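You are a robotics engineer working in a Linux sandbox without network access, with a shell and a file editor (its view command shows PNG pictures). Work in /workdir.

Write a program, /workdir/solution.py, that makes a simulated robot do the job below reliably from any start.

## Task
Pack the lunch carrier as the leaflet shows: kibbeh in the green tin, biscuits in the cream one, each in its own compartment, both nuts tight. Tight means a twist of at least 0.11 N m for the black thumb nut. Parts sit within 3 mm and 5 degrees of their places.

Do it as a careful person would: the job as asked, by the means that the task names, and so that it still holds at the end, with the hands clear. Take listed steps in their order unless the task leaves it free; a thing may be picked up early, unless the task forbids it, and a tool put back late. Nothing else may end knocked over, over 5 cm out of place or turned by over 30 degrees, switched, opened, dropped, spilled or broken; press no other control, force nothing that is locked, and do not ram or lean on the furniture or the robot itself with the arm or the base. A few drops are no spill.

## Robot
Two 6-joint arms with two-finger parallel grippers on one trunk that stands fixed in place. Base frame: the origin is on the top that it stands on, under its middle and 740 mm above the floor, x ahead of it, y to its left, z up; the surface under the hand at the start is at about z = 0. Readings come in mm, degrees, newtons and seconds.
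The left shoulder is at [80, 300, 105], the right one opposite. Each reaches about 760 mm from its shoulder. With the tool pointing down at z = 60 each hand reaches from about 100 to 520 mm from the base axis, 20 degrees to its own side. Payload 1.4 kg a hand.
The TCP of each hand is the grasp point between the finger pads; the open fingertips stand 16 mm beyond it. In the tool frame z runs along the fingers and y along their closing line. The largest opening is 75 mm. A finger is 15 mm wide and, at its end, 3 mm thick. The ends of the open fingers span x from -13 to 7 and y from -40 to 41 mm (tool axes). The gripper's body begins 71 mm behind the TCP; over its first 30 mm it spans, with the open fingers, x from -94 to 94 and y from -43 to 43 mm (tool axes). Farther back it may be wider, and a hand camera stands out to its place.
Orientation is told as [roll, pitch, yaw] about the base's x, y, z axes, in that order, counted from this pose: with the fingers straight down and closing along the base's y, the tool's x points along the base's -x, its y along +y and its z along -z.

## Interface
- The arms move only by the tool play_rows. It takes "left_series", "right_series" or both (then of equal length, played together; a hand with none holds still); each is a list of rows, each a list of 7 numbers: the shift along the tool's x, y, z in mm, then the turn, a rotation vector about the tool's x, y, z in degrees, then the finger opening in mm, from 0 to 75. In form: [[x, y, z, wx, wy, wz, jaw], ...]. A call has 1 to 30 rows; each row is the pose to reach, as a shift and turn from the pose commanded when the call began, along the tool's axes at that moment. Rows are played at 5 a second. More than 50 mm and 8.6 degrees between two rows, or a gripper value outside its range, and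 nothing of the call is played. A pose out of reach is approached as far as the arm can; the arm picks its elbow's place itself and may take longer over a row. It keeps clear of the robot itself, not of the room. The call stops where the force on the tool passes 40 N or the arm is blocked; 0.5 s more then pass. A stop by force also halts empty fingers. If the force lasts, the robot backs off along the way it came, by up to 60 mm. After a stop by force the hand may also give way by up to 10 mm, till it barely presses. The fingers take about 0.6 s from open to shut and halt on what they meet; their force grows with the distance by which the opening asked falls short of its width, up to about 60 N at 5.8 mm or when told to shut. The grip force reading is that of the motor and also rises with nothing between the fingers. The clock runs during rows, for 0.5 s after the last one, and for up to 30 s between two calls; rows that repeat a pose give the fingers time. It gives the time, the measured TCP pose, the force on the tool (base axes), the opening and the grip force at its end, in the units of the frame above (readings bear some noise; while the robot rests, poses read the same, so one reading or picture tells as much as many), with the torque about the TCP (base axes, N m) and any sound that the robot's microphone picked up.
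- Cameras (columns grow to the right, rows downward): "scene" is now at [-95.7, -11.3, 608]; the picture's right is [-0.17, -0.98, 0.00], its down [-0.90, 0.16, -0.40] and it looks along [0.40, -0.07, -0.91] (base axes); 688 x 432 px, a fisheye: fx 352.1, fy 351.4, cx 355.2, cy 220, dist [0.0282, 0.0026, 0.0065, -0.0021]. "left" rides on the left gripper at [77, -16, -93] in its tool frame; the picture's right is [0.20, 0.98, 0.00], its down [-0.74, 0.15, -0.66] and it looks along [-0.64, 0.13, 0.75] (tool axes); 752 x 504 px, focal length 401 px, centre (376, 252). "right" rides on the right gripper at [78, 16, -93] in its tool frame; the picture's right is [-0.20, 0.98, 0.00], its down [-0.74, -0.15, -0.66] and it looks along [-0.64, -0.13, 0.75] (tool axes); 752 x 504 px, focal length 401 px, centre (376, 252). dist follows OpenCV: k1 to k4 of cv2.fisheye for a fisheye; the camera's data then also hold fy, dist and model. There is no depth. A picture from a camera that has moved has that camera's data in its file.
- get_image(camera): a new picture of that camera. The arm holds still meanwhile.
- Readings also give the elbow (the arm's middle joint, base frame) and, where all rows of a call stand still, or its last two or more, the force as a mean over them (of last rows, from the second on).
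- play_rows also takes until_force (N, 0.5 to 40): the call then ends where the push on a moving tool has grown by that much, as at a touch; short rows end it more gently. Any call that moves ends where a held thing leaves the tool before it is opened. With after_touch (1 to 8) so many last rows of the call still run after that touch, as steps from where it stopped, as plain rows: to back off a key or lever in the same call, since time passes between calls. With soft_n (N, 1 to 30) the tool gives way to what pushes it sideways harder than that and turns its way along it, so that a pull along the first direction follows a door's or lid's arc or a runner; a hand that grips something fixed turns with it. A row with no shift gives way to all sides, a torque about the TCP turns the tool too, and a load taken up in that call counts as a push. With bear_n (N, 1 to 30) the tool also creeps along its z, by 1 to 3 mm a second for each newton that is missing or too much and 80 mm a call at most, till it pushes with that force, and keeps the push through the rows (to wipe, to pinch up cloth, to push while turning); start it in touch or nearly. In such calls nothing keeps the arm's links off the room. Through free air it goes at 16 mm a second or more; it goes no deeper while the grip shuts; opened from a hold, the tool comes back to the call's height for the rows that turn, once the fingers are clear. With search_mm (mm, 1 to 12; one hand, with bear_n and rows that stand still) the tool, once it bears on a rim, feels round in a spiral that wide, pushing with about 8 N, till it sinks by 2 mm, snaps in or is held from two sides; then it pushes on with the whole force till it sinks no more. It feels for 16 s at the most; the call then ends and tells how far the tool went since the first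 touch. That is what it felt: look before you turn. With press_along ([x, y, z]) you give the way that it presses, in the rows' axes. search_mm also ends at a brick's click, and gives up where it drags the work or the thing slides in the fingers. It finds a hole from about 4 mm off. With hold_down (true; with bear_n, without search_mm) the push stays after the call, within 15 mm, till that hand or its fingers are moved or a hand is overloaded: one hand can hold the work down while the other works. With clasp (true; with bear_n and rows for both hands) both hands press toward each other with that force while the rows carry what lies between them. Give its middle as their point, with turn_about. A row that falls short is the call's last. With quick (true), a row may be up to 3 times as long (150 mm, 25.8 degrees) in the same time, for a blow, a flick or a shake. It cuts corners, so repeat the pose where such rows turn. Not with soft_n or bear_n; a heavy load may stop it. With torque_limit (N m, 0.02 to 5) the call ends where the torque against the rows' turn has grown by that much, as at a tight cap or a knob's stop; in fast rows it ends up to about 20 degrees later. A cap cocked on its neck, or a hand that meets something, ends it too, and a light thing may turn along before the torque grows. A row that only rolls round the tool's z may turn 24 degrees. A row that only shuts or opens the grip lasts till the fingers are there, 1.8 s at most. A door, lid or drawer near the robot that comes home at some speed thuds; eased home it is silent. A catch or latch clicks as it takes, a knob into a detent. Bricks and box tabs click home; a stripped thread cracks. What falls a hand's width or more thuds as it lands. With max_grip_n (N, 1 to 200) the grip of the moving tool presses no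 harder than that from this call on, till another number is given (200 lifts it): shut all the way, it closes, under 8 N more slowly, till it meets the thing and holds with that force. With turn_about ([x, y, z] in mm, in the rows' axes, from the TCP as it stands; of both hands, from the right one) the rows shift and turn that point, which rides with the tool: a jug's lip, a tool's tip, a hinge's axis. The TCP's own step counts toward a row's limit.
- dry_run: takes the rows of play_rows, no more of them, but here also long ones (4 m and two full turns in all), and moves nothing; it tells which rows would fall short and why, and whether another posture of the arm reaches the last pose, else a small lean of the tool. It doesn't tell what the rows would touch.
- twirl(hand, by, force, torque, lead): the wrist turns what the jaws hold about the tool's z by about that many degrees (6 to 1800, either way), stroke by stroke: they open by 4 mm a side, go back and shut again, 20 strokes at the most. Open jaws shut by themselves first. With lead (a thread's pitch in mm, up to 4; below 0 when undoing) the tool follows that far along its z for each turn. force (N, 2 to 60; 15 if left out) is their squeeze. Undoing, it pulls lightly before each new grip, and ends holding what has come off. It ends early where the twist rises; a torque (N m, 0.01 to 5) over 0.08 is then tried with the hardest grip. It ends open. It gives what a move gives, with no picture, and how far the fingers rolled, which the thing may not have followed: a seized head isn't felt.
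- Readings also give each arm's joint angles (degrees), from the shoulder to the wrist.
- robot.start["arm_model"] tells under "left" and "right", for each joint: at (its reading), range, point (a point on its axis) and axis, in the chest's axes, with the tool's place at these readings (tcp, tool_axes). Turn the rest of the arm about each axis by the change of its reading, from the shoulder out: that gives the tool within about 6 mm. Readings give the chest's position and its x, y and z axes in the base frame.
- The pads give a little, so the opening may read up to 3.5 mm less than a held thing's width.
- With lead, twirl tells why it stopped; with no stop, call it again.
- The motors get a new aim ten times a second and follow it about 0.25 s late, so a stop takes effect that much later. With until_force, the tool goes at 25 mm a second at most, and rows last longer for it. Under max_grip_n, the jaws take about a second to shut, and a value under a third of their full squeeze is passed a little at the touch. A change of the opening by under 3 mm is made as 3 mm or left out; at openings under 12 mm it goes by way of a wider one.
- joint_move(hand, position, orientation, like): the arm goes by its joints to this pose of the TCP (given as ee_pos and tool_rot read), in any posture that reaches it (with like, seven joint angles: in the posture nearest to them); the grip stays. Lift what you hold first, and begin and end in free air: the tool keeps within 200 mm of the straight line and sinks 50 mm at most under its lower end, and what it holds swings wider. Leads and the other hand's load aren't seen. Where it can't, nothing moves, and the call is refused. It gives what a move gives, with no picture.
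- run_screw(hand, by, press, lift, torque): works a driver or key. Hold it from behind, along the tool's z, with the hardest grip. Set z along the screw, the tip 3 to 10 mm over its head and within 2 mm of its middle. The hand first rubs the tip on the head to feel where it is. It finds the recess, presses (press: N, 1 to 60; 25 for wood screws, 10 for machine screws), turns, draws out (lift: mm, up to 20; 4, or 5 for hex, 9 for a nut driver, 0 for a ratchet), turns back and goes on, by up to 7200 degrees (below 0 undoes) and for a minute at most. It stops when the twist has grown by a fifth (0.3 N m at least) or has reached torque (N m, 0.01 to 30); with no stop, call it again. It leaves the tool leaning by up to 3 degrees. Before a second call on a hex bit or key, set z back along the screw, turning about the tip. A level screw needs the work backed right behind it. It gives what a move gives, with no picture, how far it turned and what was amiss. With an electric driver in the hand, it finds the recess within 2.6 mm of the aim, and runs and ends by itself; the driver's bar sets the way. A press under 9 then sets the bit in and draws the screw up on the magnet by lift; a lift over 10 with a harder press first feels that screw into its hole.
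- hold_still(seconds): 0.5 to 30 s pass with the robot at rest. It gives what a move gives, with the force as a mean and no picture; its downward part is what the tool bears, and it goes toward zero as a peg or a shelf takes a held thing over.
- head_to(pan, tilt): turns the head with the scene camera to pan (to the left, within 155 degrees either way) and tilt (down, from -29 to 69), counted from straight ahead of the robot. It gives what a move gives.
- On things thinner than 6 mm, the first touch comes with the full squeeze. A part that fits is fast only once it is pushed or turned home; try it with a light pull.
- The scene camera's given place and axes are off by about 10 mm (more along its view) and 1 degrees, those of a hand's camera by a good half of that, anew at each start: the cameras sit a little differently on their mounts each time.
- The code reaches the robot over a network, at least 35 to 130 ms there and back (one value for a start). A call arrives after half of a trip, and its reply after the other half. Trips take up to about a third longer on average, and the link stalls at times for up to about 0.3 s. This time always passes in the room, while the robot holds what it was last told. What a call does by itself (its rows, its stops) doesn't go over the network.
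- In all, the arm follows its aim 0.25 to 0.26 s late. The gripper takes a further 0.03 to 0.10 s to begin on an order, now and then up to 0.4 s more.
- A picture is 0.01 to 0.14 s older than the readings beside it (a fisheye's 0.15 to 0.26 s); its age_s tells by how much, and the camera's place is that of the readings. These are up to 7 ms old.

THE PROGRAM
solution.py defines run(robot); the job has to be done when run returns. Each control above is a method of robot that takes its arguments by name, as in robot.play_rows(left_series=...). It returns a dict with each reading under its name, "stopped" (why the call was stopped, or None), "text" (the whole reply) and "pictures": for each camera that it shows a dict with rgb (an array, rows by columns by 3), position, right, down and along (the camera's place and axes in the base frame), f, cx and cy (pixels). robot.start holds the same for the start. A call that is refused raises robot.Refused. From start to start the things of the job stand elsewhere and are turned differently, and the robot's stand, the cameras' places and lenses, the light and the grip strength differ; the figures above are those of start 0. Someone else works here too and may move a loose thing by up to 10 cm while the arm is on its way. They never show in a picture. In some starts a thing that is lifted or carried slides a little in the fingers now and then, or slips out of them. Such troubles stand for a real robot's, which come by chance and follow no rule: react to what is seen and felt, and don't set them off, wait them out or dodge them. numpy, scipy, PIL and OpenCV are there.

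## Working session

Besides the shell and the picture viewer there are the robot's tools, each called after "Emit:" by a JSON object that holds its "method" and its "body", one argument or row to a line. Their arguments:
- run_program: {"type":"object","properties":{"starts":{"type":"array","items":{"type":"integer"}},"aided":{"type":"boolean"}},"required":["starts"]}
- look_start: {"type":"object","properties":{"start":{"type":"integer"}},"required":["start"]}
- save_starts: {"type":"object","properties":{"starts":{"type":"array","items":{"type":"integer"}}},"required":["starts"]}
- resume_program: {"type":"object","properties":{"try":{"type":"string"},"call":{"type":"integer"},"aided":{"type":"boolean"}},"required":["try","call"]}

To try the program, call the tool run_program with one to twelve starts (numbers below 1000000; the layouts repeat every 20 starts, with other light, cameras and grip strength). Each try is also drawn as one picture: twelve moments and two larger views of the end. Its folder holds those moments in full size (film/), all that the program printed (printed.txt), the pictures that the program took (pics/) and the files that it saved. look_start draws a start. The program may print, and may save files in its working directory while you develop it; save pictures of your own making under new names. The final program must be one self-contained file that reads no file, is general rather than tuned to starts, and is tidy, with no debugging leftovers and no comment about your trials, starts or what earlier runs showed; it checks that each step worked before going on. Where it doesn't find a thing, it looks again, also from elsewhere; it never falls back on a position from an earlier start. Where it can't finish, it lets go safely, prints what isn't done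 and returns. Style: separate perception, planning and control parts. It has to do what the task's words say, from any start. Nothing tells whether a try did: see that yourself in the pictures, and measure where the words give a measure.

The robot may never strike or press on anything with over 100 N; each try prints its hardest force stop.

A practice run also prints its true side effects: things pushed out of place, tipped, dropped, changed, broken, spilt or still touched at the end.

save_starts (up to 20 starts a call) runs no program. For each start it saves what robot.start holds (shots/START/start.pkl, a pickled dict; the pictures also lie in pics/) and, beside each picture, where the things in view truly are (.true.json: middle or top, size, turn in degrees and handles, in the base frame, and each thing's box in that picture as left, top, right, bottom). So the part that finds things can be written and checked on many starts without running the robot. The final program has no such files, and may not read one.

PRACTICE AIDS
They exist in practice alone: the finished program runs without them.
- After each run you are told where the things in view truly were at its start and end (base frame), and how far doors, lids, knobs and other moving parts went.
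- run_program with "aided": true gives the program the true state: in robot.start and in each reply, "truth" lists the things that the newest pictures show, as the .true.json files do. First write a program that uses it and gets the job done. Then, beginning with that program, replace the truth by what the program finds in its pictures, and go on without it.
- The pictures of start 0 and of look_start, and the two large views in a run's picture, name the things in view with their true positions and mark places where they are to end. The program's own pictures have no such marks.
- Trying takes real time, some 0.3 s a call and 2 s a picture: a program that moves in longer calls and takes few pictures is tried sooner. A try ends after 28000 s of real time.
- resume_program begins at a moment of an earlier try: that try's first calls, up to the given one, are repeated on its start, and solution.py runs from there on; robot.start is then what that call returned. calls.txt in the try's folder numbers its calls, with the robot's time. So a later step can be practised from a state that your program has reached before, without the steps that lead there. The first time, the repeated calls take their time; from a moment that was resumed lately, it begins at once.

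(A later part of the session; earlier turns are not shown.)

View /workdir/runs/047_start111/film.png

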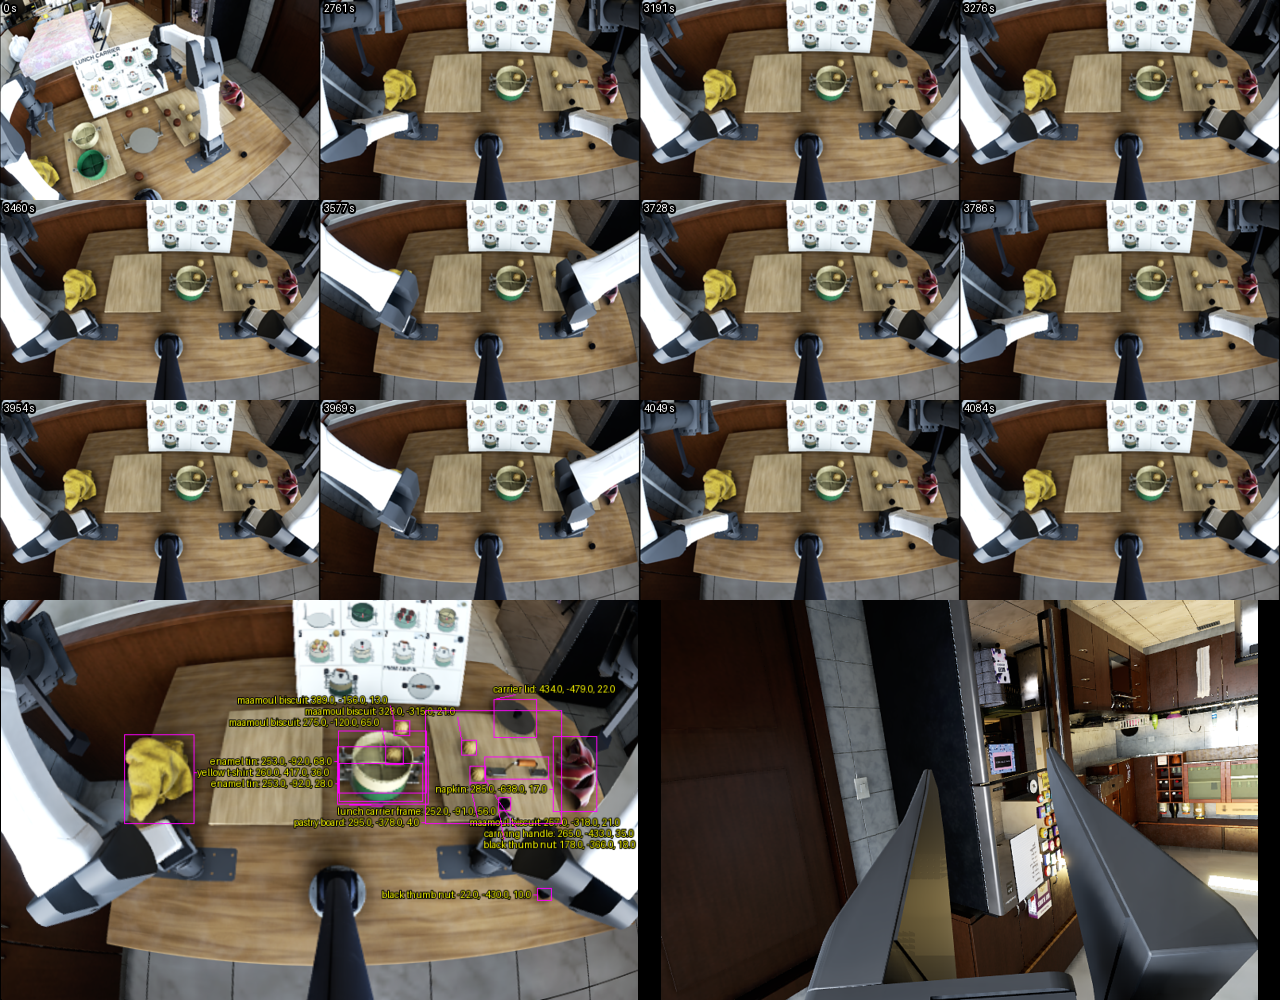

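```bash
cd /workdir && cat src/h_job.py
```

```text
# ======================================================================================
# The job: looking about
# ======================================================================================

class Failure(Exception):
    """The job cannot be finished."""


class Astray(Trouble):
    """The carrier is not where it was."""


class Lookout:
    """Moves the cameras about, to find things and to learn the robot's errors."""

    def __init__(self, robot, crew):
        self.robot, self.crew = robot, crew
        self.scene, self.planner = crew.scene, crew.planner
        self.head_error = np.eye(4)
        self.vain_searches = collections.Counter()
        self.fallen = set()

    def head_picture(self):
        blockers = [(MAST, np.eye(4)), (STANDS, np.eye(4))]
        for arm in self.crew.arms.values():
            blockers += [(arm_shape(arm.kinematics, arm.joints), np.eye(4)), (HAND, arm.pose), (finger_shape(75), arm.pose)]
        picture = Picture(self.robot.get_image(camera="scene")["pictures"]["scene"], None, blockers)
        picture.pose = picture.pose @ self.head_error
        return picture

    def take_stock(self, picture):
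        overhead = Overhead(picture)
        self.scene.discover(picture, overhead)
        self.scene.map_clutter(overhead)

    def begin(self):
        """Finds the things roughly, calibrates the arms and the head on the large ones, and finds the rest anew."""
        self.crew.park()
        self.robot.head_to(pan=0, tilt=64)
        self.robot.hold_still(seconds=0.5)
        self.take_stock(self.head_picture())
        if self.scene.carrier is None:
            self.search(FRAME)
        adjustment = Adjustment([arm.calibration for arm in self.crew.arms.values()])
        large = [thing for thing in self.scene.things if not thing.kind.small]
        for arm in self.crew.arms.values():
            shots = []
            for joints, jaw in zip(self.planner.tour(arm.side, arm.joints), itertools.cycle((75, 55, 25))):
                self.crew.go(arm, joints, jaw)
                shots.append(arm.shot())
            arm.calibration.fit_mount(shots)
            if sum(adjustment.observe(arm.calibration, shot, large) for shot in shots) < 4:
                raise Trouble(f"the {arm.side} camera saw too little to be calibrated")
        self.crew.park()
        picture = self.head_picture()
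        self.head_error = head_correction(picture, list(adjustment.anchors))
        picture.pose = picture.pose @ self.head_error
        self.scene.loose = [thing for thing in self.scene.loose if thing in adjustment.anchors]
        self.take_stock(picture)

    def survey(self):
        """Looks over the table with the arms out of the way; a thing that was lost near the carrier may also be in it."""
        self.crew.park()
        picture = self.head_picture()
        carrier, lost, known = self.scene.carrier, self.scene.lost, list(self.scene.loose)
        carrier.relocate(picture)
        self.take_stock(picture)
        if lost and length((lost.middle - carrier.frame.middle)[:2]) < 170:
            for thing in self.scene.loose_ones(lost.kind):
                if thing not in known:
                    self.confirm(thing)
            if self.scene.lacking(lost.kind):
                self.search_carrier(lost.kind)
        if lost and self.scene.lacking(lost.kind):
            self.fallen.add(lost.kind)
        self.scene.lost = None

    def confirm(self, thing):
        """Looks at a thing from close by, and forgets it if it is not there."""
        picture = self.inspect(thing.middle)
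        if picture and not self.scene.examine(picture, thing):
            self.scene.dismiss(thing)

    def inspect(self, point, distances=(230, 280)):
        """A hand camera's picture of a point, or None if neither arm can show it."""
        found = self.planner.viewpoint(point, distances, self.crew.joints)
        if found is None:
            return None
        arm = self.crew.arms[found[0]]
        with contextlib.suppress(Trouble), self.crew.attempt(arm, arm.calibration.pose_at(found[1])):
            self.crew.go(arm, found[1], 75)
            return arm.look()
        return None

    def search_carrier(self, kind):
        """Looks on and in the carrier for a thing that may have fallen there."""
        carrier = self.scene.carrier
        carrier.loosen()
        picture = self.inspect(apply(carrier.frame.pose, [0, 0, carrier.free_seats(kind)[0].pose[2, 3] + 10]))
        if picture and carrier.measure(picture):
            self.scene.discover_on_carrier(picture, kind)
        carrier.loosen()

    def search(self, kind):
        """Looks from one place after another until a missing thing of this kind turns up."""
        lacking = self.scene.lacking(kind)
        for picture in self.outlooks(kind):
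            self.scene.discover(picture, kinds=(kind,) if self.scene.carrier else KINDS)
            if self.scene.lacking(kind) < lacking:
                return
        if kind in self.fallen:
            self.search_carrier(kind)
        if self.scene.lacking(kind) == lacking:
            self.scene.mistakes.clear()
            self.vain_searches[kind] += 1
            raise (Trouble if self.vain_searches[kind] < 3 else Failure)(f"a {kind.name} is nowhere to be seen")

    def outlooks(self, kind):
        """Pictures from the head, with the arms here and there, then from the hands: of likely places first, then of all."""
        self.crew.park()
        yield self.head_picture()
        for azimuth in (10, -75):
            for arm in self.crew.arms.values():
                self.crew.lead(arm, np.array([azimuth, *PARKED[1:]]))
            yield self.head_picture()
        likely = ([place for other, place in self.scene.mistakes[::-1] if other is kind][:2]
                  + [place for place, _ in self.scene.leads(self.scene.overhead, kind)][:4])
        grid = sorted(itertools.product((-20, 130, 280, 430), range(-540, 541, 180), [10.0]), key=lambda p: abs(p[1]) - p[0])
        for place in likely + grid:
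            picture = self.inspect(np.array(place))
            if picture:
                yield picture


# ======================================================================================
# The job: packing
# ======================================================================================

class Packer:
    """Brings the parts to their seats."""

    NUDGES = ((0, 0), (0, 0), (1.5, 0), (-1.5, 0), (3, 0), (-3, 0), (0, 1.5), (0, -1.5), (2, 2), (-2, -2), (2, -2), (-2, 2))

    def __init__(self, crew, lookout):
        self.crew, self.lookout = crew, lookout
        self.scene, self.planner = crew.scene, crew.planner
        self.tries = 0
        self.observer = None

    def fill(self, kind, remaining):
        """Packs things of a kind till no more than so many of their seats remain free."""
        for _ in range(8):
            if len(self.scene.carrier.free_seats(kind)) <= remaining:
                return
            self.advance(kind)
        raise Trouble(f"the {kind.name} gets no nearer to its seat")

    def advance(self, kind):
        """Takes a thing of this kind to its seat, or a step nearer to it; after two failures it is gripped anew."""
        if self.scene.held is None:
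            self.fetch(kind)
        for arm in self.crew.arms.values():
            if arm.hold is not None:
                self.tries += 1
                choice = self.planner.seating(arm.side, kind, arm.hold)[1]
                if choice and self.tries % 3:
                    self.seat(arm, *choice)
                else:
                    self.set_down(arm)

    def choose(self, things, joints):
        pick = self.planner.next_pick(things, joints)
        if pick is None:
            for thing in things:
                self.scene.dismiss(thing)
            raise Trouble(f"neither arm can get hold of the {things[0].kind.name}")
        return pick

    def fetch(self, kind):
        handling = HANDLING[kind]
        if not self.scene.loose_ones(kind):
            self.lookout.search(kind)
            return
        pick = self.choose(self.scene.loose_ones(kind), self.crew.joints)
        arm, thing = self.crew.arms[pick.side], pick.thing
        with self.crew.attempt(arm, thing.pose @ pick.grasp):
            self.crew.reach(arm, way_to(thing, pick.grasp)[0], handling.opening)
            if not self.scene.update(arm.look(), thing):
                raise Trouble(f"the {kind.name} is not where it was")
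            pick = self.choose([thing], {arm.side: arm.joints})
        if pick.side == arm.side:
            with self.crew.attempt(arm, thing.pose @ pick.grasp):
                self.take(arm, thing, pick.grasp)

    def take(self, arm, thing, grasp):
        handling = HANDLING[thing.kind]
        _, hovering, planned = way_to(thing, grasp)
        self.crew.reach(arm, hovering)
        if not self.scene.examine(arm.look(), thing, 4 * STEP_DOUBT):
            raise Trouble(f"the {thing.kind.name} has moved")
        _, hovering, gripping = way_to(thing, grasp)
        if apart(planned, gripping, 8, 12):
            raise Trouble(f"the {thing.kind.name} lies otherwise than it seemed")
        if arm.descend(gripping) > 4.5:
            raise Trouble(f"the fingers met something above the {thing.kind.name}")
        if not arm.grip(handling):
            arm.open(handling.opening)
            arm.move(hovering)
            self.scene.dismiss(thing)
            raise Trouble(f"the fingers missed the {thing.kind.name}")
        self.scene.take(thing)
        arm.hold, self.tries = inverse(grasp), 0
        arm.move(hovering)
        self.check_hold(arm)

    def check_hold(self, arm):
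        """Measures how the thing lies in the fingers, and gives the picture."""
        picture = arm.look()
        held = self.scene.held
        held.pose = arm.pose @ arm.hold
        if not (arm.feels(HANDLING[held.kind]) and self.scene.follow_held(picture, arm.pose)):
            raise Trouble(f"the {held.kind.name} has left the fingers")
        arm.hold = inverse(arm.pose) @ held.pose
        return picture

    def measure_carrier(self, picture):
        if not self.scene.carrier.measure(picture, [self.scene.held] if self.scene.held else []):
            raise Astray("the carrier is not where it was")

    def sight(self, arm):
        """Measures the held part and the carrier, with the other hand's camera too if that looks on."""
        self.measure_carrier(self.check_hold(arm))
        if self.observer:
            picture = self.observer.look()
            picture.blockers += [(finger_shape(round(arm.gap)), arm.pose), (HAND, arm.pose)]
            if not self.scene.cross_check(picture, arm.pose):
                raise Trouble(f"the other hand does not see the {self.scene.held.kind.name} over the carrier")
            arm.hold = inverse(arm.pose) @ self.scene.held.pose

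    def call_observer(self, arm):
        """Brings the other hand to where it sees the posts, and gives it; None if there is no such place."""
        other = self.crew.partner(arm)
        for _ in range(4):
            pose = self.planner.vantage(other.side, arm.joints)
            if pose is not None:
                with contextlib.suppress(Trouble), self.crew.attempt(other, pose):
                    self.crew.lead(other, other.calibration.joints_for(pose), 15)
                    return other
        return None

    def line_up(self, arm, seat, goal, planned):
        """Brings the held part over its seat by sight, and gives the tool's pose with the part seated."""
        for attempt in range(5):
            self.sight(arm)
            if apart(inverse(planned), inverse(arm.hold), 6, 7):
                raise Trouble(f"the {seat.kind.name} has slid in the fingers")
            _, hovering, seated = way_into(self.scene.carrier.frame, seat, goal, arm.hold)
            error = nudge_between(arm.pose, hovering)
            if attempt and length(error[:2]) < 1.5 and length(error[3:]) < 1.0:
                break
            if error[2] > -3:
                arm.move(shift(z=6) @ hovering)
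            arm.descend(hovering, 2.5)
        return seated

    def seat(self, arm, seat, goal):
        carrier, thing, planned = self.scene.carrier, self.scene.held, arm.hold
        carrier.loosen()
        arriving, _, seated = way_into(carrier.frame, seat, goal, planned)
        with self.crew.attempt(arm, seated):
            self.crew.reach(arm, arriving)
            self.observer = None if thing.kind.round or held_across(goal, planned) else self.call_observer(arm)
            axes = about_z(yaw_of(seated if thing.kind.round else carrier.frame.pose))[:, :2]
            for nudge in self.NUDGES:
                seated = shift(*axes @ nudge) @ self.line_up(arm, seat, goal, planned)
                arriving = shift(z=7) @ arm.pose
                if self.insert(arm, seat, seated):
                    break
                arm.move(arriving)
            else:
                raise Trouble(f"the {thing.kind.name} does not go in")
        self.let_go(arm)
        self.scene.lost = thing
        arm.move(way_to(thing, inverse(thing.pose) @ arm.pose)[1])
        if self.observer:
            carrier.loosen()
        if not carrier.admit((self.observer or arm).look(), seat, thing):
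            raise Trouble(f"the {thing.kind.name} does not sit as it should")
        self.scene.lost = None
        if arriving[2, 3] > arm.pose[2, 3]:
            arm.move(arriving)

    def insert(self, arm, seat, seated):
        """Lowers the held part into its seat and presses it home; False if it is caught on the way."""
        if seat.kind in FOOD:
            return arm.descend(seated, 2.5) < 3
        if seat.kind is not LID:
            started = shift(z=seat.entry - 8 - seat.pose[2, 3]) @ seated
            if arm.descend(started, 2.0) > 2.8 and not (seat.kind is NUT and arm.rub(started)):
                return False
            self.sight(arm)
            local = self.scene.carrier.local(self.scene.held.pose)
            if not seat.has_entered(local) or tilt_of(local) > 8:
                return False
        return seat.kind is NUT or arm.descend(shift(z=-2.5) @ seated, 2.5) < 5.5

    def back_off(self, arm):
        """Lifts the hand straight out of whatever it is in, and finds out whether it still holds its thing."""
        shapes = [(finger_shape(round(arm.gap)), arm.pose)]
        if arm.hold is not None:
            shapes.append((self.scene.held.shape, arm.pose @ arm.hold))
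        elif arm.squeeze > 1:
            arm.open(min(arm.gap + 8, 75))
        tops = [thing.top for thing in self.scene.near(arm.pose[:3, 3], 30, self.scene.held) + [self.scene.lost] if thing]
        height = max(tops, default=30) + 8 - min(shape.lowest(pose) for shape, pose in shapes)
        while height > 0 and arm.kinematics.margin(arm.calibration.joints_for(shift(z=height) @ arm.pose)) < 0:
            height -= 5
        if height > 0:
            arm.rise(height)
        if arm.hold is not None:
            try:
                self.check_hold(arm)
            except Trouble:
                if not arm.feels(HANDLING[self.scene.held.kind]) or arm.squeeze < 1:
                    self.scene.lost, self.scene.held, arm.hold = self.scene.held, None, None

    def let_go(self, arm):
        thing = self.scene.held
        thing.pose = arm.pose @ arm.hold
        thing.doubt = doubt_of([3, 3, 2, 2, 2, 2])
        arm.hold = self.scene.held = None
        arm.open(HANDLING[thing.kind].release)

    def set_down(self, arm):
        """Puts the held thing on a free spot of the table."""
        thing = self.scene.held
        pose = self.planner.stopover(arm.side, thing, arm.hold)[1]
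        if pose is None:
            raise Trouble(f"there is no place to put the {thing.kind.name} down")
        tool = pose @ inverse(arm.hold)
        with self.crew.attempt(arm, tool):
            self.crew.reach(arm, shift(z=45) @ tool)
            self.check_hold(arm)
            tool = shift(z=thing.shape.lowest(pose) - thing.shape.lowest(tool @ arm.hold)) @ tool
            arm.move(shift(z=16) @ tool)
            arm.descend(tool, 2.0)
        self.let_go(arm)
        arm.open(HANDLING[thing.kind].opening)
        self.scene.loose.append(thing)
        for pose in way_out(tool):
            arm.move(pose)


# ======================================================================================
# The job: the nuts
# ======================================================================================

class Fastener:
    """Runs the nuts down their posts and tightens them.

    One nut alone would lever the handle over the lid's edge, so the first waits just above its seat till
    the second bears. The torques are those beyond the wrist's friction, in N m; TIGHT is half as much
    again as is asked, and less than it takes to turn the packed carrier on the table.
    """

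    PITCH = 1.0
    SNUG, TIGHT = 0.07, 0.17
    NEAR = 1.45

    def __init__(self, crew, packer):
        self.crew, self.packer = crew, packer
        self.scene, self.planner = crew.scene, crew.planner
        self.turns = collections.Counter()
        self.arm = self.seat = self.threading = self.home = self.lags = None

    @property
    def height(self):
        """How far the nut stands above its seat, going by the turns it was given."""
        return THREAD_START - NUT_SEAT - self.PITCH * self.turns[self.seat]

    @property
    def place(self):
        return self.seat.thing.pose[:3, 3].copy()

    @property
    def grasped(self):
        """The pose of a nut that is in the middle of the fingers."""
        return self.arm.pose @ inverse(self.threading.grasp)

    def tool_at(self, place, yaw):
        return upright(place, yaw) @ self.threading.grasp

    def measure(self, swing=0.0):
        """Finds the nut anew, and tells how far the carrier, which may have swung round it, has turned."""
        carrier = self.scene.carrier
        heading = yaw_of(carrier.frame.pose)
        self.seat.pose = shift(*self.seat.pose[:2, 3], NUT_SEAT + max(self.height, 0))
        carrier.loosen()
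        carrier.allow_swing(self.place, swing)
        self.packer.measure_carrier(self.arm.look())
        return wrap(yaw_of(carrier.frame.pose) - heading)

    @contextlib.contextmanager
    def hand_round(self, seat):
        """Has the open fingers round a nut for the time being."""
        self.scene.carrier.loosen()
        self.seat, self.threading = seat, self.planner.threading(seat.thing)
        if self.threading is None:
            raise Failure("neither arm can turn one of the nuts")
        self.arm = self.crew.arms[self.threading.side]
        with self.crew.attempt(self.arm):
            self.approach()
            yield
        self.arm.rise(26)

    def approach(self):
        """Lowers the open fingers round the nut, and learns how the arm lags at both ends of a stroke."""
        arm, yaws = self.arm, self.threading.yaws
        self.crew.reach(arm, shift(z=26) @ self.tool_at(self.place, yaws[0]), HANDLING[NUT].release + 2)
        self.measure()
        arm.descend(shift(z=10) @ self.tool_at(self.place, yaws[0]), 4.0)
        self.measure()
        self.home = self.place
        if arm.descend(self.tool_at(self.home, yaws[0])) > 3:
            raise Trouble("the fingers do not get round the nut")
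        self.lags = []
        for way in (yaws[1:], yaws[-2::-1]):
            arm.sweep([self.tool_at(self.home, yaw) for yaw in way], arm.lag)
            self.lags.append(arm.lag)
            if apart(arm.pose, self.tool_at(self.home, way[-1]), 5, 1.5):
                raise Trouble("the fingers rub on the carrier")
        self.measure()

    def twist(self, yaws, torque):
        """One stroke there and back; True if the nut resisted with this torque or took the carrier along."""
        reached = self.stroke(yaws, torque)
        self.arm.open(HANDLING[NUT].release)
        self.swing_back()
        return self.measure(6.0 if self.height < self.NEAR else 0.0) < -5 or reached

    def stroke(self, yaws, torque):
        """Grips the nut and turns it through some yaws; True if its twist reached the torque.

        The stroke also draws the light carrier back to where it stood, so that it does not wander.
        """
        arm, start = self.arm, self.place
        if length((self.grasped[:3, 3] - start) * [1, 1, 0.6]) > 1.2:
            arm.move(self.tool_at(start, yaws[0]))
        if not arm.grip(HANDLING[NUT]):
            raise Trouble("the fingers missed the nut")
        gripped = self.grasped
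        start[2] = gripped[2, 3]
        angle = yaws[0] - yaws[-1]
        drift = (start - self.home) * [1, 1, 0]
        end = start - unit(drift) * min(length(drift), angle / 40) - UP * self.PITCH * angle / 360
        poses = [self.tool_at(place, yaw) for place, yaw in zip(np.linspace(start, end, len(yaws)), yaws)]
        try:
            arm.sweep(poses[1:], self.lags[0], torque_limit=torque)
        except Halt as halt:
            if "torque" not in str(halt):
                raise
            return True
        finally:
            self.turns[self.seat] += wrap(yaw_of(gripped) - yaw_of(self.grasped)) / 360
        return False

    def swing_back(self):
        start, first = self.grasped, self.threading.yaws[0]
        angle = wrap(first - yaw_of(start))
        way = np.linspace([*start[:3, 3], first - angle], [*self.place, first], int(abs(angle) / STROKE_STEP) + 3)
        self.arm.sweep([self.tool_at(row[:3], row[3]) for row in way[1:]], self.lags[1])

    def run_down(self, seat, leave=-np.inf):
        """Turns a nut till it stands so far above its seat, or bears on the handle."""
        with self.hand_round(seat):
            self.turn_down(leave)

    def turn_down(self, leave):
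        snugs = 0
        while self.height > leave and snugs < (1 if self.height < self.NEAR else 3):
            if self.height < -5:
                raise Failure("a nut turns on and on without bearing")
            snugs = snugs + 1 if self.twist(self.threading.yaws, self.SNUG) else 0

    def tighten(self, seat, loose):
        """Twists a nut in short, slow strokes till it resists twice in a row; a loose one is run down first.

        Tells whether it was tight already.
        """
        with self.hand_round(seat):
            if loose:
                self.turn_down(-np.inf)
            yielded = resisted = 0
            while resisted < 2:
                if yielded > 24:
                    raise Trouble("a nut does not get tight")
                reached = self.twist(self.threading.yaws[0] - np.arange(0, 13, 3), self.TIGHT)
                yielded, resisted = (yielded, resisted + 1) if reached else (yielded + 1, 0)
        return not loose and yielded == 0


# ======================================================================================
# The job as a whole
# ======================================================================================

class Job:
    PATIENCE = 30

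    def __init__(self, robot):
        self.scene = Scene()
        self.crew = Crew(robot, self.scene)
        self.lookout = Lookout(robot, self.crew)
        self.packer = Packer(self.crew, self.lookout)
        self.fastener = Fastener(self.crew, self.packer)
        self.fastened = False

    def do(self):
        self.persist(self.lookout.begin)
        self.pack()
        self.fasten()
        self.persist(self.crew.park)

    def pack(self):
        seats = self.scene.carrier.seats
        for number, seat in enumerate(seats, 1):
            self.persist(self.packer.fill, seat.kind, sum(later.kind is seat.kind for later in seats[number:]))

    def fasten(self):
        """Tightens the nuts by turns, till one is found to have stayed tight."""
        first, second = (seat for seat in self.scene.carrier.seats if seat.kind is NUT)
        self.persist(self.fastener.run_down, first, Fastener.NEAR)
        self.persist(self.fastener.run_down, second)
        self.persist(self.fastener.tighten, first, True)
        for seat in (second, first) * 3:
            if self.persist(self.fastener.tighten, seat, False):
                self.fastened = True
                return
        raise Failure("each nut comes loose as the other is tightened")

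    def persist(self, step, *arguments):
        """Runs a step, and after each trouble recovers and runs it again."""
        for _ in range(self.PATIENCE):
            try:
                return step(*arguments)
            except Trouble as trouble:
                reason = str(trouble)
                with contextlib.suppress(Trouble):
                    self.recover(trouble)
        raise Failure(reason)

    def recover(self, trouble):
        for arm in self.crew.arms.values():
            self.packer.back_off(arm)
        if self.scene.carrier and (self.scene.held is None or isinstance(trouble, Astray)):
            self.lookout.survey()

    def give_up(self):
        """Puts down what is held, and takes the hands away."""
        for arm in self.crew.arms.values():
            for _ in range(3):
                with contextlib.suppress(Trouble):
                    self.packer.back_off(arm)
                    if arm.hold is not None:
                        self.packer.set_down(arm)
                    self.crew.park(arm.side)
                    break

    def undone(self):
        carrier = self.scene.carrier
        left = [f"{len(carrier.free_seats(kind)) if carrier else kind.count} x {kind.name} not packed"
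                for kind in KINDS[1:] if carrier is None or carrier.free_seats(kind)]
        return left + ([] if self.fastened else ["nuts not tightened"])


def run(robot):
    """Does the job; whatever ends it early, the hands let go and draw back."""
    job = Job(robot)
    try:
        job.do()
    except Exception as failure:
        job.give_up()
        print(f"Stopped, as {failure}. Not done: {', '.join(job.undone()) or 'taking the hands clear'}.")
    else:
        print("The lunch carrier is packed and both nuts are tight.")
```

```bash
cd /workdir && cat src/d_survey.py
```

```text
# ======================================================================================
# Perception: finding things on the table
# ======================================================================================

def wood_among(tints):
    """The wood's tint in one picture's light."""
    warm = (tints[:, 1] > 0.08) & (tints[:, 1] < 0.35) & (tints[:, 2] > 0.2)
    return np.median(tints[warm], 0).astype(np.float32) if warm.sum() > 50 else np.float32([4.9, 0.19, 0.36])


def likeness(kind, colours, wood, shadow=0.0):
    """How like the kind's colour some colours are, if they may be darker by a shadow."""
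    errors = tint_of(colours) - wood - kind.tint
    errors[..., 0] += np.clip(-errors[..., 0], 0, shadow)
    return np.exp(-0.5 * length(errors / kind.leeway) ** 2)


def disc(radius):
    cells = np.arange(-int(radius / Overhead.CELL), int(radius / Overhead.CELL) + 1) * Overhead.CELL
    return (np.hypot(*np.meshgrid(cells, cells)) <= radius).astype(np.uint8)


class Overhead:
    """A picture redrawn as a map of the table: rows run along x, columns along y."""

    CELL = 3.0
    PLACES = np.stack(np.meshgrid(np.arange(-130, 640, CELL), np.arange(-690, 690, CELL), indexing="ij"), -1)

    def __init__(self, picture):
        self.picture = picture
        self.seen = self.shown(12)
        self.seen &= length(self.points(0) - picture.eye) < 4.0 * picture.eye[2]
        tints = tint_of(self.colours(0))
        self.wood = wood_among(tints[self.seen])
        self.tints = cv2.blur(tints - self.wood, (2, 2))
        bleached = np.clip(self.tints[..., :1], 0, 0.6) * [0.15, -0.12, -0.12]
        self.wooden = self.seen & np.all(np.abs(self.tints - bleached) < [0.75, 0.14, 0.15], -1)

    def points(self, height):
        return np.dstack([self.PLACES, np.full(self.PLACES.shape[:2], height)])

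    def shown(self, height, things=()):
        return self.picture.shows(self.points(height).reshape(-1, 3), things).reshape(self.PLACES.shape[:2])

    def colours(self, height):
        return self.picture.sample(self.picture.rgb, self.picture.project(self.points(height)))

    def mean_over(self, values, kernel):
        """The mean of the values that are in view, under a kernel around each cell."""
        kernel = kernel.astype(np.float32)
        total, area = (cv2.filter2D((layer * self.seen).astype(np.float32), -1, kernel) for layer in (values, 1.0))
        return total / np.maximum(area, 0.4 * kernel.sum())

    def candidates(self, kind):
        """Places where the kind's colour stands out amid wood, the clearest first."""
        colours = self.colours(kind.patch[0, 2] + 4)
        alike = likeness(kind, colours, self.wood)
        if kind.small:
            ground = cv2.medianBlur(colours.astype(np.uint8), 27).astype(np.float32)
            alike *= np.clip((tint_of(colours) - tint_of(ground)) @ kind.contrast, 0, 1)
        inner, outer = kind.spot
        ring = disc(outer + 12)
        ring -= np.pad(disc(outer), (len(ring) - len(disc(outer))) // 2)
        scores = self.mean_over(alike, disc(inner)) - self.mean_over(alike, ring)
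        scores *= np.clip(self.mean_over(self.wooden, ring) / 0.55, 0, 1) ** 2 * self.seen
        peaks = (scores > 0.1) & (scores >= cv2.dilate(scores, disc(outer)))
        order = np.argsort(-scores[peaks])
        return list(zip(self.PLACES[peaks][order], scores[peaks][order]))

    def boards(self):
        """Where the wood is the paler one of the boards."""
        paleness = cv2.GaussianBlur(self.tints @ np.float32([0.15, -1, -0.5]), (0, 0), 1.5)
        values = paleness[self.wooden & (self.PLACES[..., 0] > 100)]
        split = values.mean()
        for _ in range(8):
            split = (np.median(values[values < split]) + np.median(values[values >= split])) / 2
        return paleness > split


def has_its_colour(picture, thing):
    """Whether a good part of a thing has its kind's colour; the rest may lie in deep shade.

    The lid mirrors its surroundings, so it is told by its knob, which looks like a nut.
    """
    if thing.kind is LID:
        thing = Thing(NUT, thing.pose @ shift(z=10))
    points = apply(thing.pose, thing.kind.patch)
    points = points[picture.shows(points)]
    if len(points) == 0:
        return True
    colours = picture.sample(picture.rgb, picture.project(points)[None])[0]
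    wood = wood_among(tint_of(picture.rgb[::6, ::6].reshape(-1, 3)))
    return np.percentile(likeness(thing.kind, colours, wood, 1.0 if picture.close else 0.0), 72) > 0.004


def convincing(picture, thing, match, least):
    """Whether a fit matches well enough and has the right colour, which a gloss may hide on a small thing close by."""
    return match > least and (picture.close and thing.kind.small and match > 0.82 or has_its_colour(picture, thing))


def allowance(thing):
    """What a way of lying counts for besides its match: a nut on its head shows every edge of an upright one, and more."""
    if thing.kind is NUT and tilt_of(thing.pose) > 150:
        return 0.12
    return 0.0 if thing.standing else -0.04


def share_in_view(picture, thing, others=()):
    return picture.shows(apply(thing.pose, thing.shape.cloud[::4]), others).mean()


def resting(kind, place, tilt=0.0, yaw=0.0, ground=4.0):
    """A thing of this kind that lies with its heart above a place."""
    thing = Thing(kind, pose_of(about_z(yaw) @ about_x(tilt)))
    thing.pose = shift(*(place[:2] - thing.heart[:2]), ground - thing.bottom) @ thing.pose
    return thing


def level(thing):
    """Takes a thing that seems all but upright as upright, and a small one too that only leans on a board's edge."""
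    if tilt_of(thing.pose) < (30 if thing.kind.small else 2):
        thing.pose = upright(thing.middle - about_z(yaw_of(thing.pose)) @ thing.shape.middle, yaw_of(thing.pose))


def fit_swung(picture, thing, doubt, pivot, axis, angles, others=()):
    """Fits a thing from starts that are swung by each of some angles, till one fits very well; keeps the best."""
    start, found = thing.pose, []
    for angle in angles:
        thing.pose = turned_about(start, pivot, angle * axis)
        result = fit(picture, [thing], doubt, others=others)
        found.append((result.overall - 0.01 * np.sqrt(abs(angle)), result, thing.pose))
        if result.overall > 0.76 or (abs(angle) > 10 and max(option[0] for option in found) > 0.5):
            break
    _, result, thing.pose = max(found, key=lambda option: option[0])
    return result


def refit(picture, thing, doubt, others):
    """The match and the fitted copy of one thing; a handle is hard to place end-on, and a tin's dividers form a cross."""
    found = Thing(thing.kind, thing.pose)
    angles = (0, 2, -2, 4, -4) if thing.kind is HANDLE and picture.close else (0,)
    result = fit_swung(picture, found, doubt, thing.middle, thing.pose[:3, 1], angles, others)
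    if thing.shape is GREEN_TIN.shape:
        twin = Thing(thing.kind, found.pose @ upright((0, 0, 0), 90))
        rival = refine(picture, [twin], [twin.pose], doubt, others)
        if rival.support > result.support + 5 * thing.sure:
            found, result = twin, rival
    found.doubt = result.doubt
    return result.overall * (result.evidence[0] > 3), found


def identify(picture, kind, place, spread, tilt=0, ground=4.0, others=()):
    """The match and the fit of a kind that lies with a tilt about a place; spread is that place's covariance."""
    thing = resting(kind, place, tilt, ground=ground)
    swing = 1.0 if kind.round else 36.0
    if 0 < tilt < 180:
        search(picture, [thing], block_diag(spread, 0, 0, 72 ** 2), others, thing.heart)
        swing = 8.0
    return refit(picture, thing, block_diag(spread, 2 ** 2, 2 ** 2, swing ** 2), others)


@dataclass(eq=False)
class Seat:
    """A part's place in the frame's axes, the height at which it begins to go in, and who sits there."""
    kind: Kind
    pose: np.ndarray
    entry: float
    thing: Thing = None

    def has_entered(self, local):
        """Whether a part with this pose in the frame's axes has each of its eyes round a post."""
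        spots = np.outer(ENDS, [0 if self.kind.round else POST_X, 0, 0])
        eyes, posts = apply(local, spots), apply(self.pose, spots * np.sign(local[0, 0]))
        return bool(np.all(eyes[:, 2] < self.entry - 3.5) and np.all(length((eyes - posts)[:, :2]) < 5))


class Carrier:
    """The frame with the parts that have been put on it; each has some play, as shifts and turns, in its seat."""

    PLAY = {GREEN_TIN: (0.6, 0.6, 0.2, 0.15, 0.15, 0.4), CREAM_TIN: (0.6, 0.6, 0.3, 0.2, 0.2, 0.4),
            KIBBEH: (2, 2, 1, 2, 2, 1), BISCUIT: (2, 2, 1, 2, 2, 1), LID: (1.1, 1.1, 0.7, 0.5, 0.5, 1),
            HANDLE: (0.7, 0.7, 1.2, 4, 0.6, 0.5), NUT: (0.3, 0.3, 0.7, 1, 1, 1)}

    def __init__(self, frame):
        self.frame = frame
        quarters = list(itertools.product((23, -23), (23, -23)))
        self.seats = [Seat(GREEN_TIN, shift(z=8), 90), *[Seat(KIBBEH, shift(x, y, 12), 48) for x, y in quarters],
                      Seat(CREAM_TIN, shift(z=48), 90), *[Seat(BISCUIT, shift(x, y, 52), 88) for x, y in quarters],
                      Seat(LID, shift(z=82), 88), Seat(HANDLE, shift(z=LID_TOP), POST_TOP),
                      *[Seat(NUT, shift(end * POST_X, 0, THREAD_START), POST_TOP) for end in ENDS]]
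        self.doubt = None
        self.loosen()

    @property
    def things(self):
        return [self.frame] + [seat.thing for seat in self.seats if seat.thing]

    def free_seats(self, kind):
        return [seat for seat in self.seats if seat.kind is kind and not seat.thing]

    def spread(self, common, share=1.0):
        """The joint doubt from one about the whole stack and from a share of each part's play."""
        return joint_doubt(self.things, common, [doubt_of(share * np.array(self.PLAY[thing.kind]), self.frame.pose[:3, :3])
                                                 for thing in self.things[1:]])

    def arrange(self, doubt):
        """Takes all parts to be in the middle of their seats, on a frame that has this doubt."""
        for seat in self.seats:
            if seat.thing:
                seat.thing.pose = self.frame.pose @ seat.pose
        self.doubt = self.spread(doubt)

    def loosen(self, spread=3.0, swing=1.5):
        """Forgets the fine measurements, which hold only for the posture in which they were taken."""
        self.frame.pose = upright(self.frame.pose[:3, 3] * [1, 1, 0], yaw_of(self.frame.pose))
        self.arrange(doubt_of([spread, spread, 1.5, 0.5, 0.5, swing]))

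    def allow_swing(self, point, angle):
        """Minds that the stack may have turned round a point by about this angle."""
        arm = lever(self.frame.pose[:3, 3] - point)
        self.doubt = self.doubt + self.spread(arm @ doubt_of([1, 1, 0, 0, 0, angle]) @ arm.T, 0.0)

    def measure(self, picture, others=(), least=0.35):
        """Fits the whole stack, and gives the fit if it is there."""
        before = [thing.pose for thing in self.things]
        result = fit(picture, self.things, self.doubt + self.spread(STEP_DOUBT, 0.2), others)
        if result.overall < least:
            for thing, pose in zip(self.things, before):
                thing.pose = pose
            return None
        self.doubt = result.doubt
        return result

    def relocate(self, picture):
        """Finds the stack anew, where it was or else up to a hand's width from there."""
        for spread in (5, 45):
            self.loosen(spread, 14)
            if self.measure(picture, least=0.5):
                break
        self.loosen()

    def local(self, pose):
        return inverse(self.frame.pose) @ pose

    def admit(self, picture, seat, thing):
        """Counts a thing as packed if a picture shows it well in a seat, and tells whether it does."""
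        seat.thing = thing
        number = self.things.index(thing)
        self.arrange(self.doubt[:6, :6])
        part = slice(6 * number, 6 * number + 6)
        self.doubt[part, part] += doubt_of([0, 0, 2, 0, 0, 0] if seat.entry == POST_TOP else [3, 3, 3, 2, 2, 1])
        result = self.measure(picture)
        seen = result and result.match[number] > (0.33 if thing.kind in FOOD else 0.45)
        seat.thing = None
        accepted = bool(seen) and self.accept(seat, thing)
        self.loosen()
        return accepted

    def accept(self, seat, thing):
        """Counts a thing as packed if its pose is that of a seat, and tells whether it is."""
        local = self.local(thing.pose)
        error = local[:3, 3] - seat.pose[:3, 3]
        food = thing.kind in FOOD
        if (length(error[:2]) > (9 if food else 3.5) or error[2] > (4 if food or seat.entry == POST_TOP else 2.5)
                or tilt_of(local) > 20 or not (thing.kind.round or abs(wrap(yaw_of(local), 180)) < 4)):
            return False
        seat.thing = thing
        if food:
            seat.pose = shift(*error[:2]) @ seat.pose
        return True


STEP_DOUBT = doubt_of([0.5, 0.5, 0.5, 0.2, 0.2, 0.2])
TRIP_DOUBT = doubt_of([4, 4, 2, 1.5, 1.5, 1.5])
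ARM_DOUBT = doubt_of([4, 4, 4, 0.6, 0.6, 0.6])


class Scene:
    """What is known to be on the table."""

    def __init__(self):
        self.loose = []
        self.held = None
        self.lost = None
        self.carrier = None
        self.mistakes = []
        self.overhead = None
        self.clutter = np.zeros((0, 3))

    @property
    def things(self):
        return self.loose + ([self.held] if self.held else []) + (self.carrier.things if self.carrier else [])

    def loose_ones(self, kind):
        return [thing for thing in self.loose if thing.kind is kind]

    def lacking(self, kind):
        return kind.count - sum(thing.kind is kind for thing in self.things)

    def near(self, place, radius, without=None):
        return [thing for thing in self.things if thing is not without
                and length(thing.middle[:2] - place[:2]) < radius + thing.shape.radius]

    def taken(self, place, margin):
        """Whether a known thing stands at this place."""
        column = np.array([(*place[:2], z) for z in (8, 14, 20, 30, 50)])
        return any(thing.shape.distance(apply(inverse(thing.pose), column)).min() < margin
                   for thing in self.near(place, margin))

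    def doubles(self, thing, without=None):
        """Whether a fit has landed on a known thing of its kind."""
        return any(other is not without and other.kind is thing.kind and length(other.middle - thing.middle) < 22
                   for other in self.things)

    def leads(self, overhead, kind):
        """Vacant places within reach where the colour of a kind, or of the lid's knob, stands out; each with its score."""
        eye = overhead.picture.eye
        for cue in (LID, NUT) if kind is LID else (kind,):
            for spot, score in overhead.candidates(cue)[:cue.count + 4]:
                ray = resting(cue, spot).heart - eye
                place = eye + ray * (resting(cue, spot).heart[2] + 12 * (cue is not kind) - eye[2]) / ray[2]
                if min(length(place[:2] - (60, y)) for y in (300, -300)) < 585 and not self.taken(place, 6):
                    yield place, score

    def errors(self, thing):
        """How often its like was wrongly thought to be where this thing is."""
        return sum(kind is thing.kind and length(where - thing.middle) < 25 for kind, where in self.mistakes)

    def sightings(self, overhead, kind):
        """What may be things of this kind, each with its merit; small ones pass as standing however they lie."""
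        picture = overhead.picture
        least = 0.6 if picture.close and kind not in (HANDLE, BISCUIT) else 0.45
        tilts = kind.tilts if self.lacking(kind) and not kind.small else (0,)
        for (place, score), tilt in itertools.product(self.leads(overhead, kind), tilts):
            ray = place - picture.eye
            if picture.close and length(ray) > 420:
                continue
            place = place + ray * (resting(kind, place, tilt).heart - resting(kind, place).heart)[2] / ray[2]
            spread = np.diag([4.5, 4.5, 1.5]) ** 2 + 16 * np.outer(ray, ray) / ray[2] ** 2
            others = self.near(place, 120)
            match, thing = identify(picture, kind, place, spread, tilt, others=others)
            if (convincing(picture, thing, match, least) and share_in_view(picture, thing) > 0.6
                    and share_in_view(picture, thing, others) > 0.4):
                yield score * match ** 2 * (1 if picture.close and match > 0.8 else 0.3 ** self.errors(thing)), thing

    def discover(self, picture, overhead=None, kinds=KINDS):
        """Adds the things that a picture shows; one seen from close by takes the place of one that is not sure."""
        overhead = overhead or Overhead(picture)
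        for kind in kinds:
            unsure = [thing for thing in self.loose_ones(kind) if picture.close and not thing.sure]
            if self.lacking(kind) + len(unsure) <= 0:
                continue
            for merit, thing in sorted(self.sightings(overhead, kind), key=lambda pair: -pair[0]):
                if merit < 0.06 or self.taken(thing.middle, 8):
                    continue
                if self.lacking(kind) <= 0 and unsure and merit > 0.25 and length(thing.middle - picture.eye) < 250:
                    unsure.sort(key=lambda other: -length(other.middle - thing.middle))
                    self.loose.remove(unsure.pop())
                if self.lacking(kind) > 0:
                    self.add(thing)

    def discover_on_carrier(self, picture, kind):
        """Adds a thing of this kind that lies on the carrier; one that sits well counts as packed."""
        carrier = self.carrier
        seats = carrier.free_seats(kind)
        places = [seat.pose[:2, 3] for seat in seats] + list(itertools.product((-35, 0, 35), repeat=2)) * kind.small
        found = [identify(picture, kind, apply(carrier.frame.pose, [*place, 0]), np.diag([9, 9, 7]) ** 2, tilt,
                          min(seats[0].pose[2, 3], LID_TOP) + 5, carrier.things) for place in places for tilt in kind.tilts]
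        for match, thing in sorted(found, key=lambda pair: -pair[0] - allowance(pair[1])):
            match *= 0.75 ** self.errors(thing)
            if not self.doubles(thing) and convincing(picture, thing, match, 0.45 if kind is BISCUIT else 0.6):
                thing.sure = True
                if not any(carrier.accept(seat, thing) for seat in seats):
                    self.loose.append(thing)
                return

    def add(self, thing):
        if thing.kind is FRAME:
            self.carrier = Carrier(thing)
        else:
            self.loose.append(thing)

    def dismiss(self, thing):
        """Forgets a loose thing, and trusts its like less in that place."""
        self.mistakes.append((thing.kind, thing.middle))
        self.loose.remove(thing)

    def take(self, thing):
        self.loose.remove(thing)
        self.held, thing.views = thing, ()

    def follow_held(self, picture, tool):
        """Measures the held thing, which may have slid or swung between the pads; False if it is not there."""
        held = self.held
        angles = (0,) if held.kind in FOOD else (0, 2, -2, 4, -4, 7, -7, *np.outer(np.arange(12, 90, 8), ENDS).ravel())
        return fit_swung(picture, held, self.slack(tool), apply(tool, [0, 0, 5]), tool[:3, 1], angles).overall > 0.3

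    def slack(self, tool):
        """The doubt about the held thing: it may slide and swing between the pads, and the handle may roll there."""
        held = self.held
        arm = lever(held.pose[:3, 3] - tool[:3, 3])
        if held.kind is HANDLE:
            along, across = held.pose[:3, 0], tool[:3, 1]
            return arm @ doubt_of([3, 0.5, 3, 2.5, 3, 0.3], np.stack([along, across, np.cross(along, across)], 1)) @ arm.T
        return arm @ doubt_of([3, 0.7, 3, 1.5, 0.3 if held.kind in FOOD else 3, 1.5], tool[:3, :3]) @ arm.T

    def cross_check(self, picture, tool):
        """Corrects the held part and the carrier by the other hand's picture; False if that does not show them.

        What both seem to be off by is put down to that hand's place.
        """
        carrier, held = self.carrier, self.held
        things = [*carrier.things, held]
        expected = [thing.pose for thing in things]
        unseen = carrier.spread(doubt_of([2, 0, 1.5, 0, 0, 3], carrier.frame.pose[:3, :3]), 0.0)
        doubt = block_diag(carrier.doubt + unseen, self.slack(tool))
        total = doubt + joint_doubt(things, ARM_DOUBT, [np.zeros((6, 6))] * len(carrier.things))
        fit(picture, carrier.things, total[:-6, :-6], [held])
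        held.pose = shift(*(carrier.frame.pose - expected[0])[:3, 3]) @ held.pose
        fit_swung(picture, held, self.slack(tool) + 9 * STEP_DOUBT, held.middle, held.pose[:3, 1], (0, 3, -3, 6, -6), carrier.things)
        result = refine(picture, things, expected, total, reaches=(3, 2, 2))
        seen = min(result.overall, result.match[-1]) > 0.4
        share = seen * doubt @ np.linalg.inv(total)
        steps = share @ np.concatenate([nudge_between(pose, thing.pose) for pose, thing in zip(expected, things)])
        for thing, pose, step in zip(things, expected, steps.reshape(-1, 6)):
            thing.pose = nudged(pose, step)
        carrier.doubt = (doubt - share @ (total - result.doubt) @ share.T)[:-6, :-6]
        return seen

    def follow(self, picture, thing, slack=TRIP_DOUBT):
        """Measures a loose thing anew; False, and nothing changed, if it is not where it was."""
        others = self.near(thing.middle, 100, thing)
        return self.adopt(picture, thing, *refit(picture, thing, thing.doubt + slack, others))

    def examine(self, picture, thing, slack=TRIP_DOUBT):
        """Like follow, but also finds out anew how the thing lies, by what fits this and its last views best."""
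        others = self.near(thing.middle, 100, thing)
        match, former = refit(picture, thing, thing.doubt + slack, others)
        if match > 0.8 and thing.standing and thing.kind is not NUT:
            return self.adopt(picture, thing, match, former)
        ground = thing.bottom if thing.bottom > 24 else np.clip(thing.bottom, 2, 6)
        found = [(match + 0.03, former)] + [identify(picture, thing.kind, thing.heart, np.diag([6, 6, 3]) ** 2, tilt, ground, others)
                                            for tilt in thing.kind.tilts]

        def merit(pair):
            earlier = [refit(view, pair[1], doubt_of([5, 5, 3, 2, 2, 3]), others)[0] for view in thing.views]
            return np.mean([pair[0], *earlier]) + allowance(pair[1])

        best = max(found, key=merit)
        thing.views = (*thing.views[-2:], picture)
        return self.adopt(picture, thing, *best)

    def adopt(self, picture, thing, match, found):
        if self.doubles(found, thing) or not convincing(picture, found, match, 0.48):
            return False
        spin = yaw_of(inverse(found.pose) @ thing.pose)
        spin -= 0 if thing.kind.round else wrap(spin, 180)
        thing.pose, thing.doubt, thing.sure = found.pose @ upright((0, 0, 0), spin), found.doubt, True
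        level(thing)
        return True

    def update(self, picture, target):
        """Brings the target and its neighbours up to date; False if the target is not there."""
        there = self.examine(picture, target)
        if not there:
            self.dismiss(target)
        for thing in self.near(target.middle, 70, target):
            if (thing in self.loose and share_in_view(picture, thing, self.near(thing.middle, 100, thing)) > 0.9
                    and not self.follow(picture, thing)):
                self.loose.remove(thing)
        self.discover(picture)
        return there

    def map_clutter(self, overhead):
        """Whatever is neither wood nor a known thing stands in the way; the white leaflet leans back."""
        self.overhead = overhead
        other = (overhead.shown(0, self.things) & overhead.seen & ~overhead.wooden).astype(np.uint8)
        other = cv2.morphologyEx(cv2.morphologyEx(other, cv2.MORPH_CLOSE, disc(4)), cv2.MORPH_OPEN, disc(24))
        ahead = (overhead.PLACES[..., 0] > 400) & (np.abs(overhead.PLACES[..., 1]) < 480)
        white = other & ahead & (overhead.tints[..., 0] > 0.25) & (overhead.tints[..., 2] < -0.2)
        count, labels, stats, _ = cv2.connectedComponentsWithStats(white.astype(np.uint8))
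        heights = 55.0 * other
        if count > 1:
            leaflet = np.maximum.accumulate(labels == 1 + stats[1:, cv2.CC_STAT_AREA].argmax(), axis=0)
            heights = np.where(leaflet, 1.9 * overhead.CELL * np.cumsum(leaflet, axis=0), heights)
        points = np.dstack([overhead.PLACES, heights])[::2, ::4].reshape(-1, 3)
        self.clutter = points[points[:, 2] > 0]

    def obstacles(self, without=None):
        return np.concatenate([self.clutter, FIXTURES] + [apply(thing.pose, thing.shape.cloud) for thing in self.things
                                                          if thing is not without and thing is not self.held])

    def free_spots(self, radius, without=None):
        """Points, well apart, on the table or on a board, that have level bare wood all round."""
        overhead = self.overhead
        places = overhead.PLACES
        bare = overhead.wooden.copy()
        if without is not None:
            bare |= length(places - without.middle[:2]) < without.shape.radius + 15
        on_board = overhead.mean_over(overhead.boards(), disc(radius + 8))
        free = (overhead.mean_over(bare, disc(radius + 8)) > 0.93) & (np.abs(on_board - 0.5) > 0.38)
        vacant = np.ones(bare.shape, np.uint8)
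        cells = np.round((self.obstacles(without)[:, :2] - places[0, 0]) / overhead.CELL).astype(int)
        vacant[tuple(cells.clip(0, np.array(bare.shape) - 1).T)] = 0
        room = cv2.distanceTransform(vacant, cv2.DIST_L2, 5) * overhead.CELL
        free &= overhead.seen & (room > radius + 12) & (places[..., 0] > 80)
        spots = []
        for cell in np.argwhere(free)[np.argsort(-room[free])][::3]:
            place = places[tuple(cell)]
            if all(length(place - spot[:2]) > 45 for spot in spots):
                spots.append(np.array([*place, BOARD_HEIGHT * (on_board[tuple(cell)] > 0.5)]))
        return spots
```

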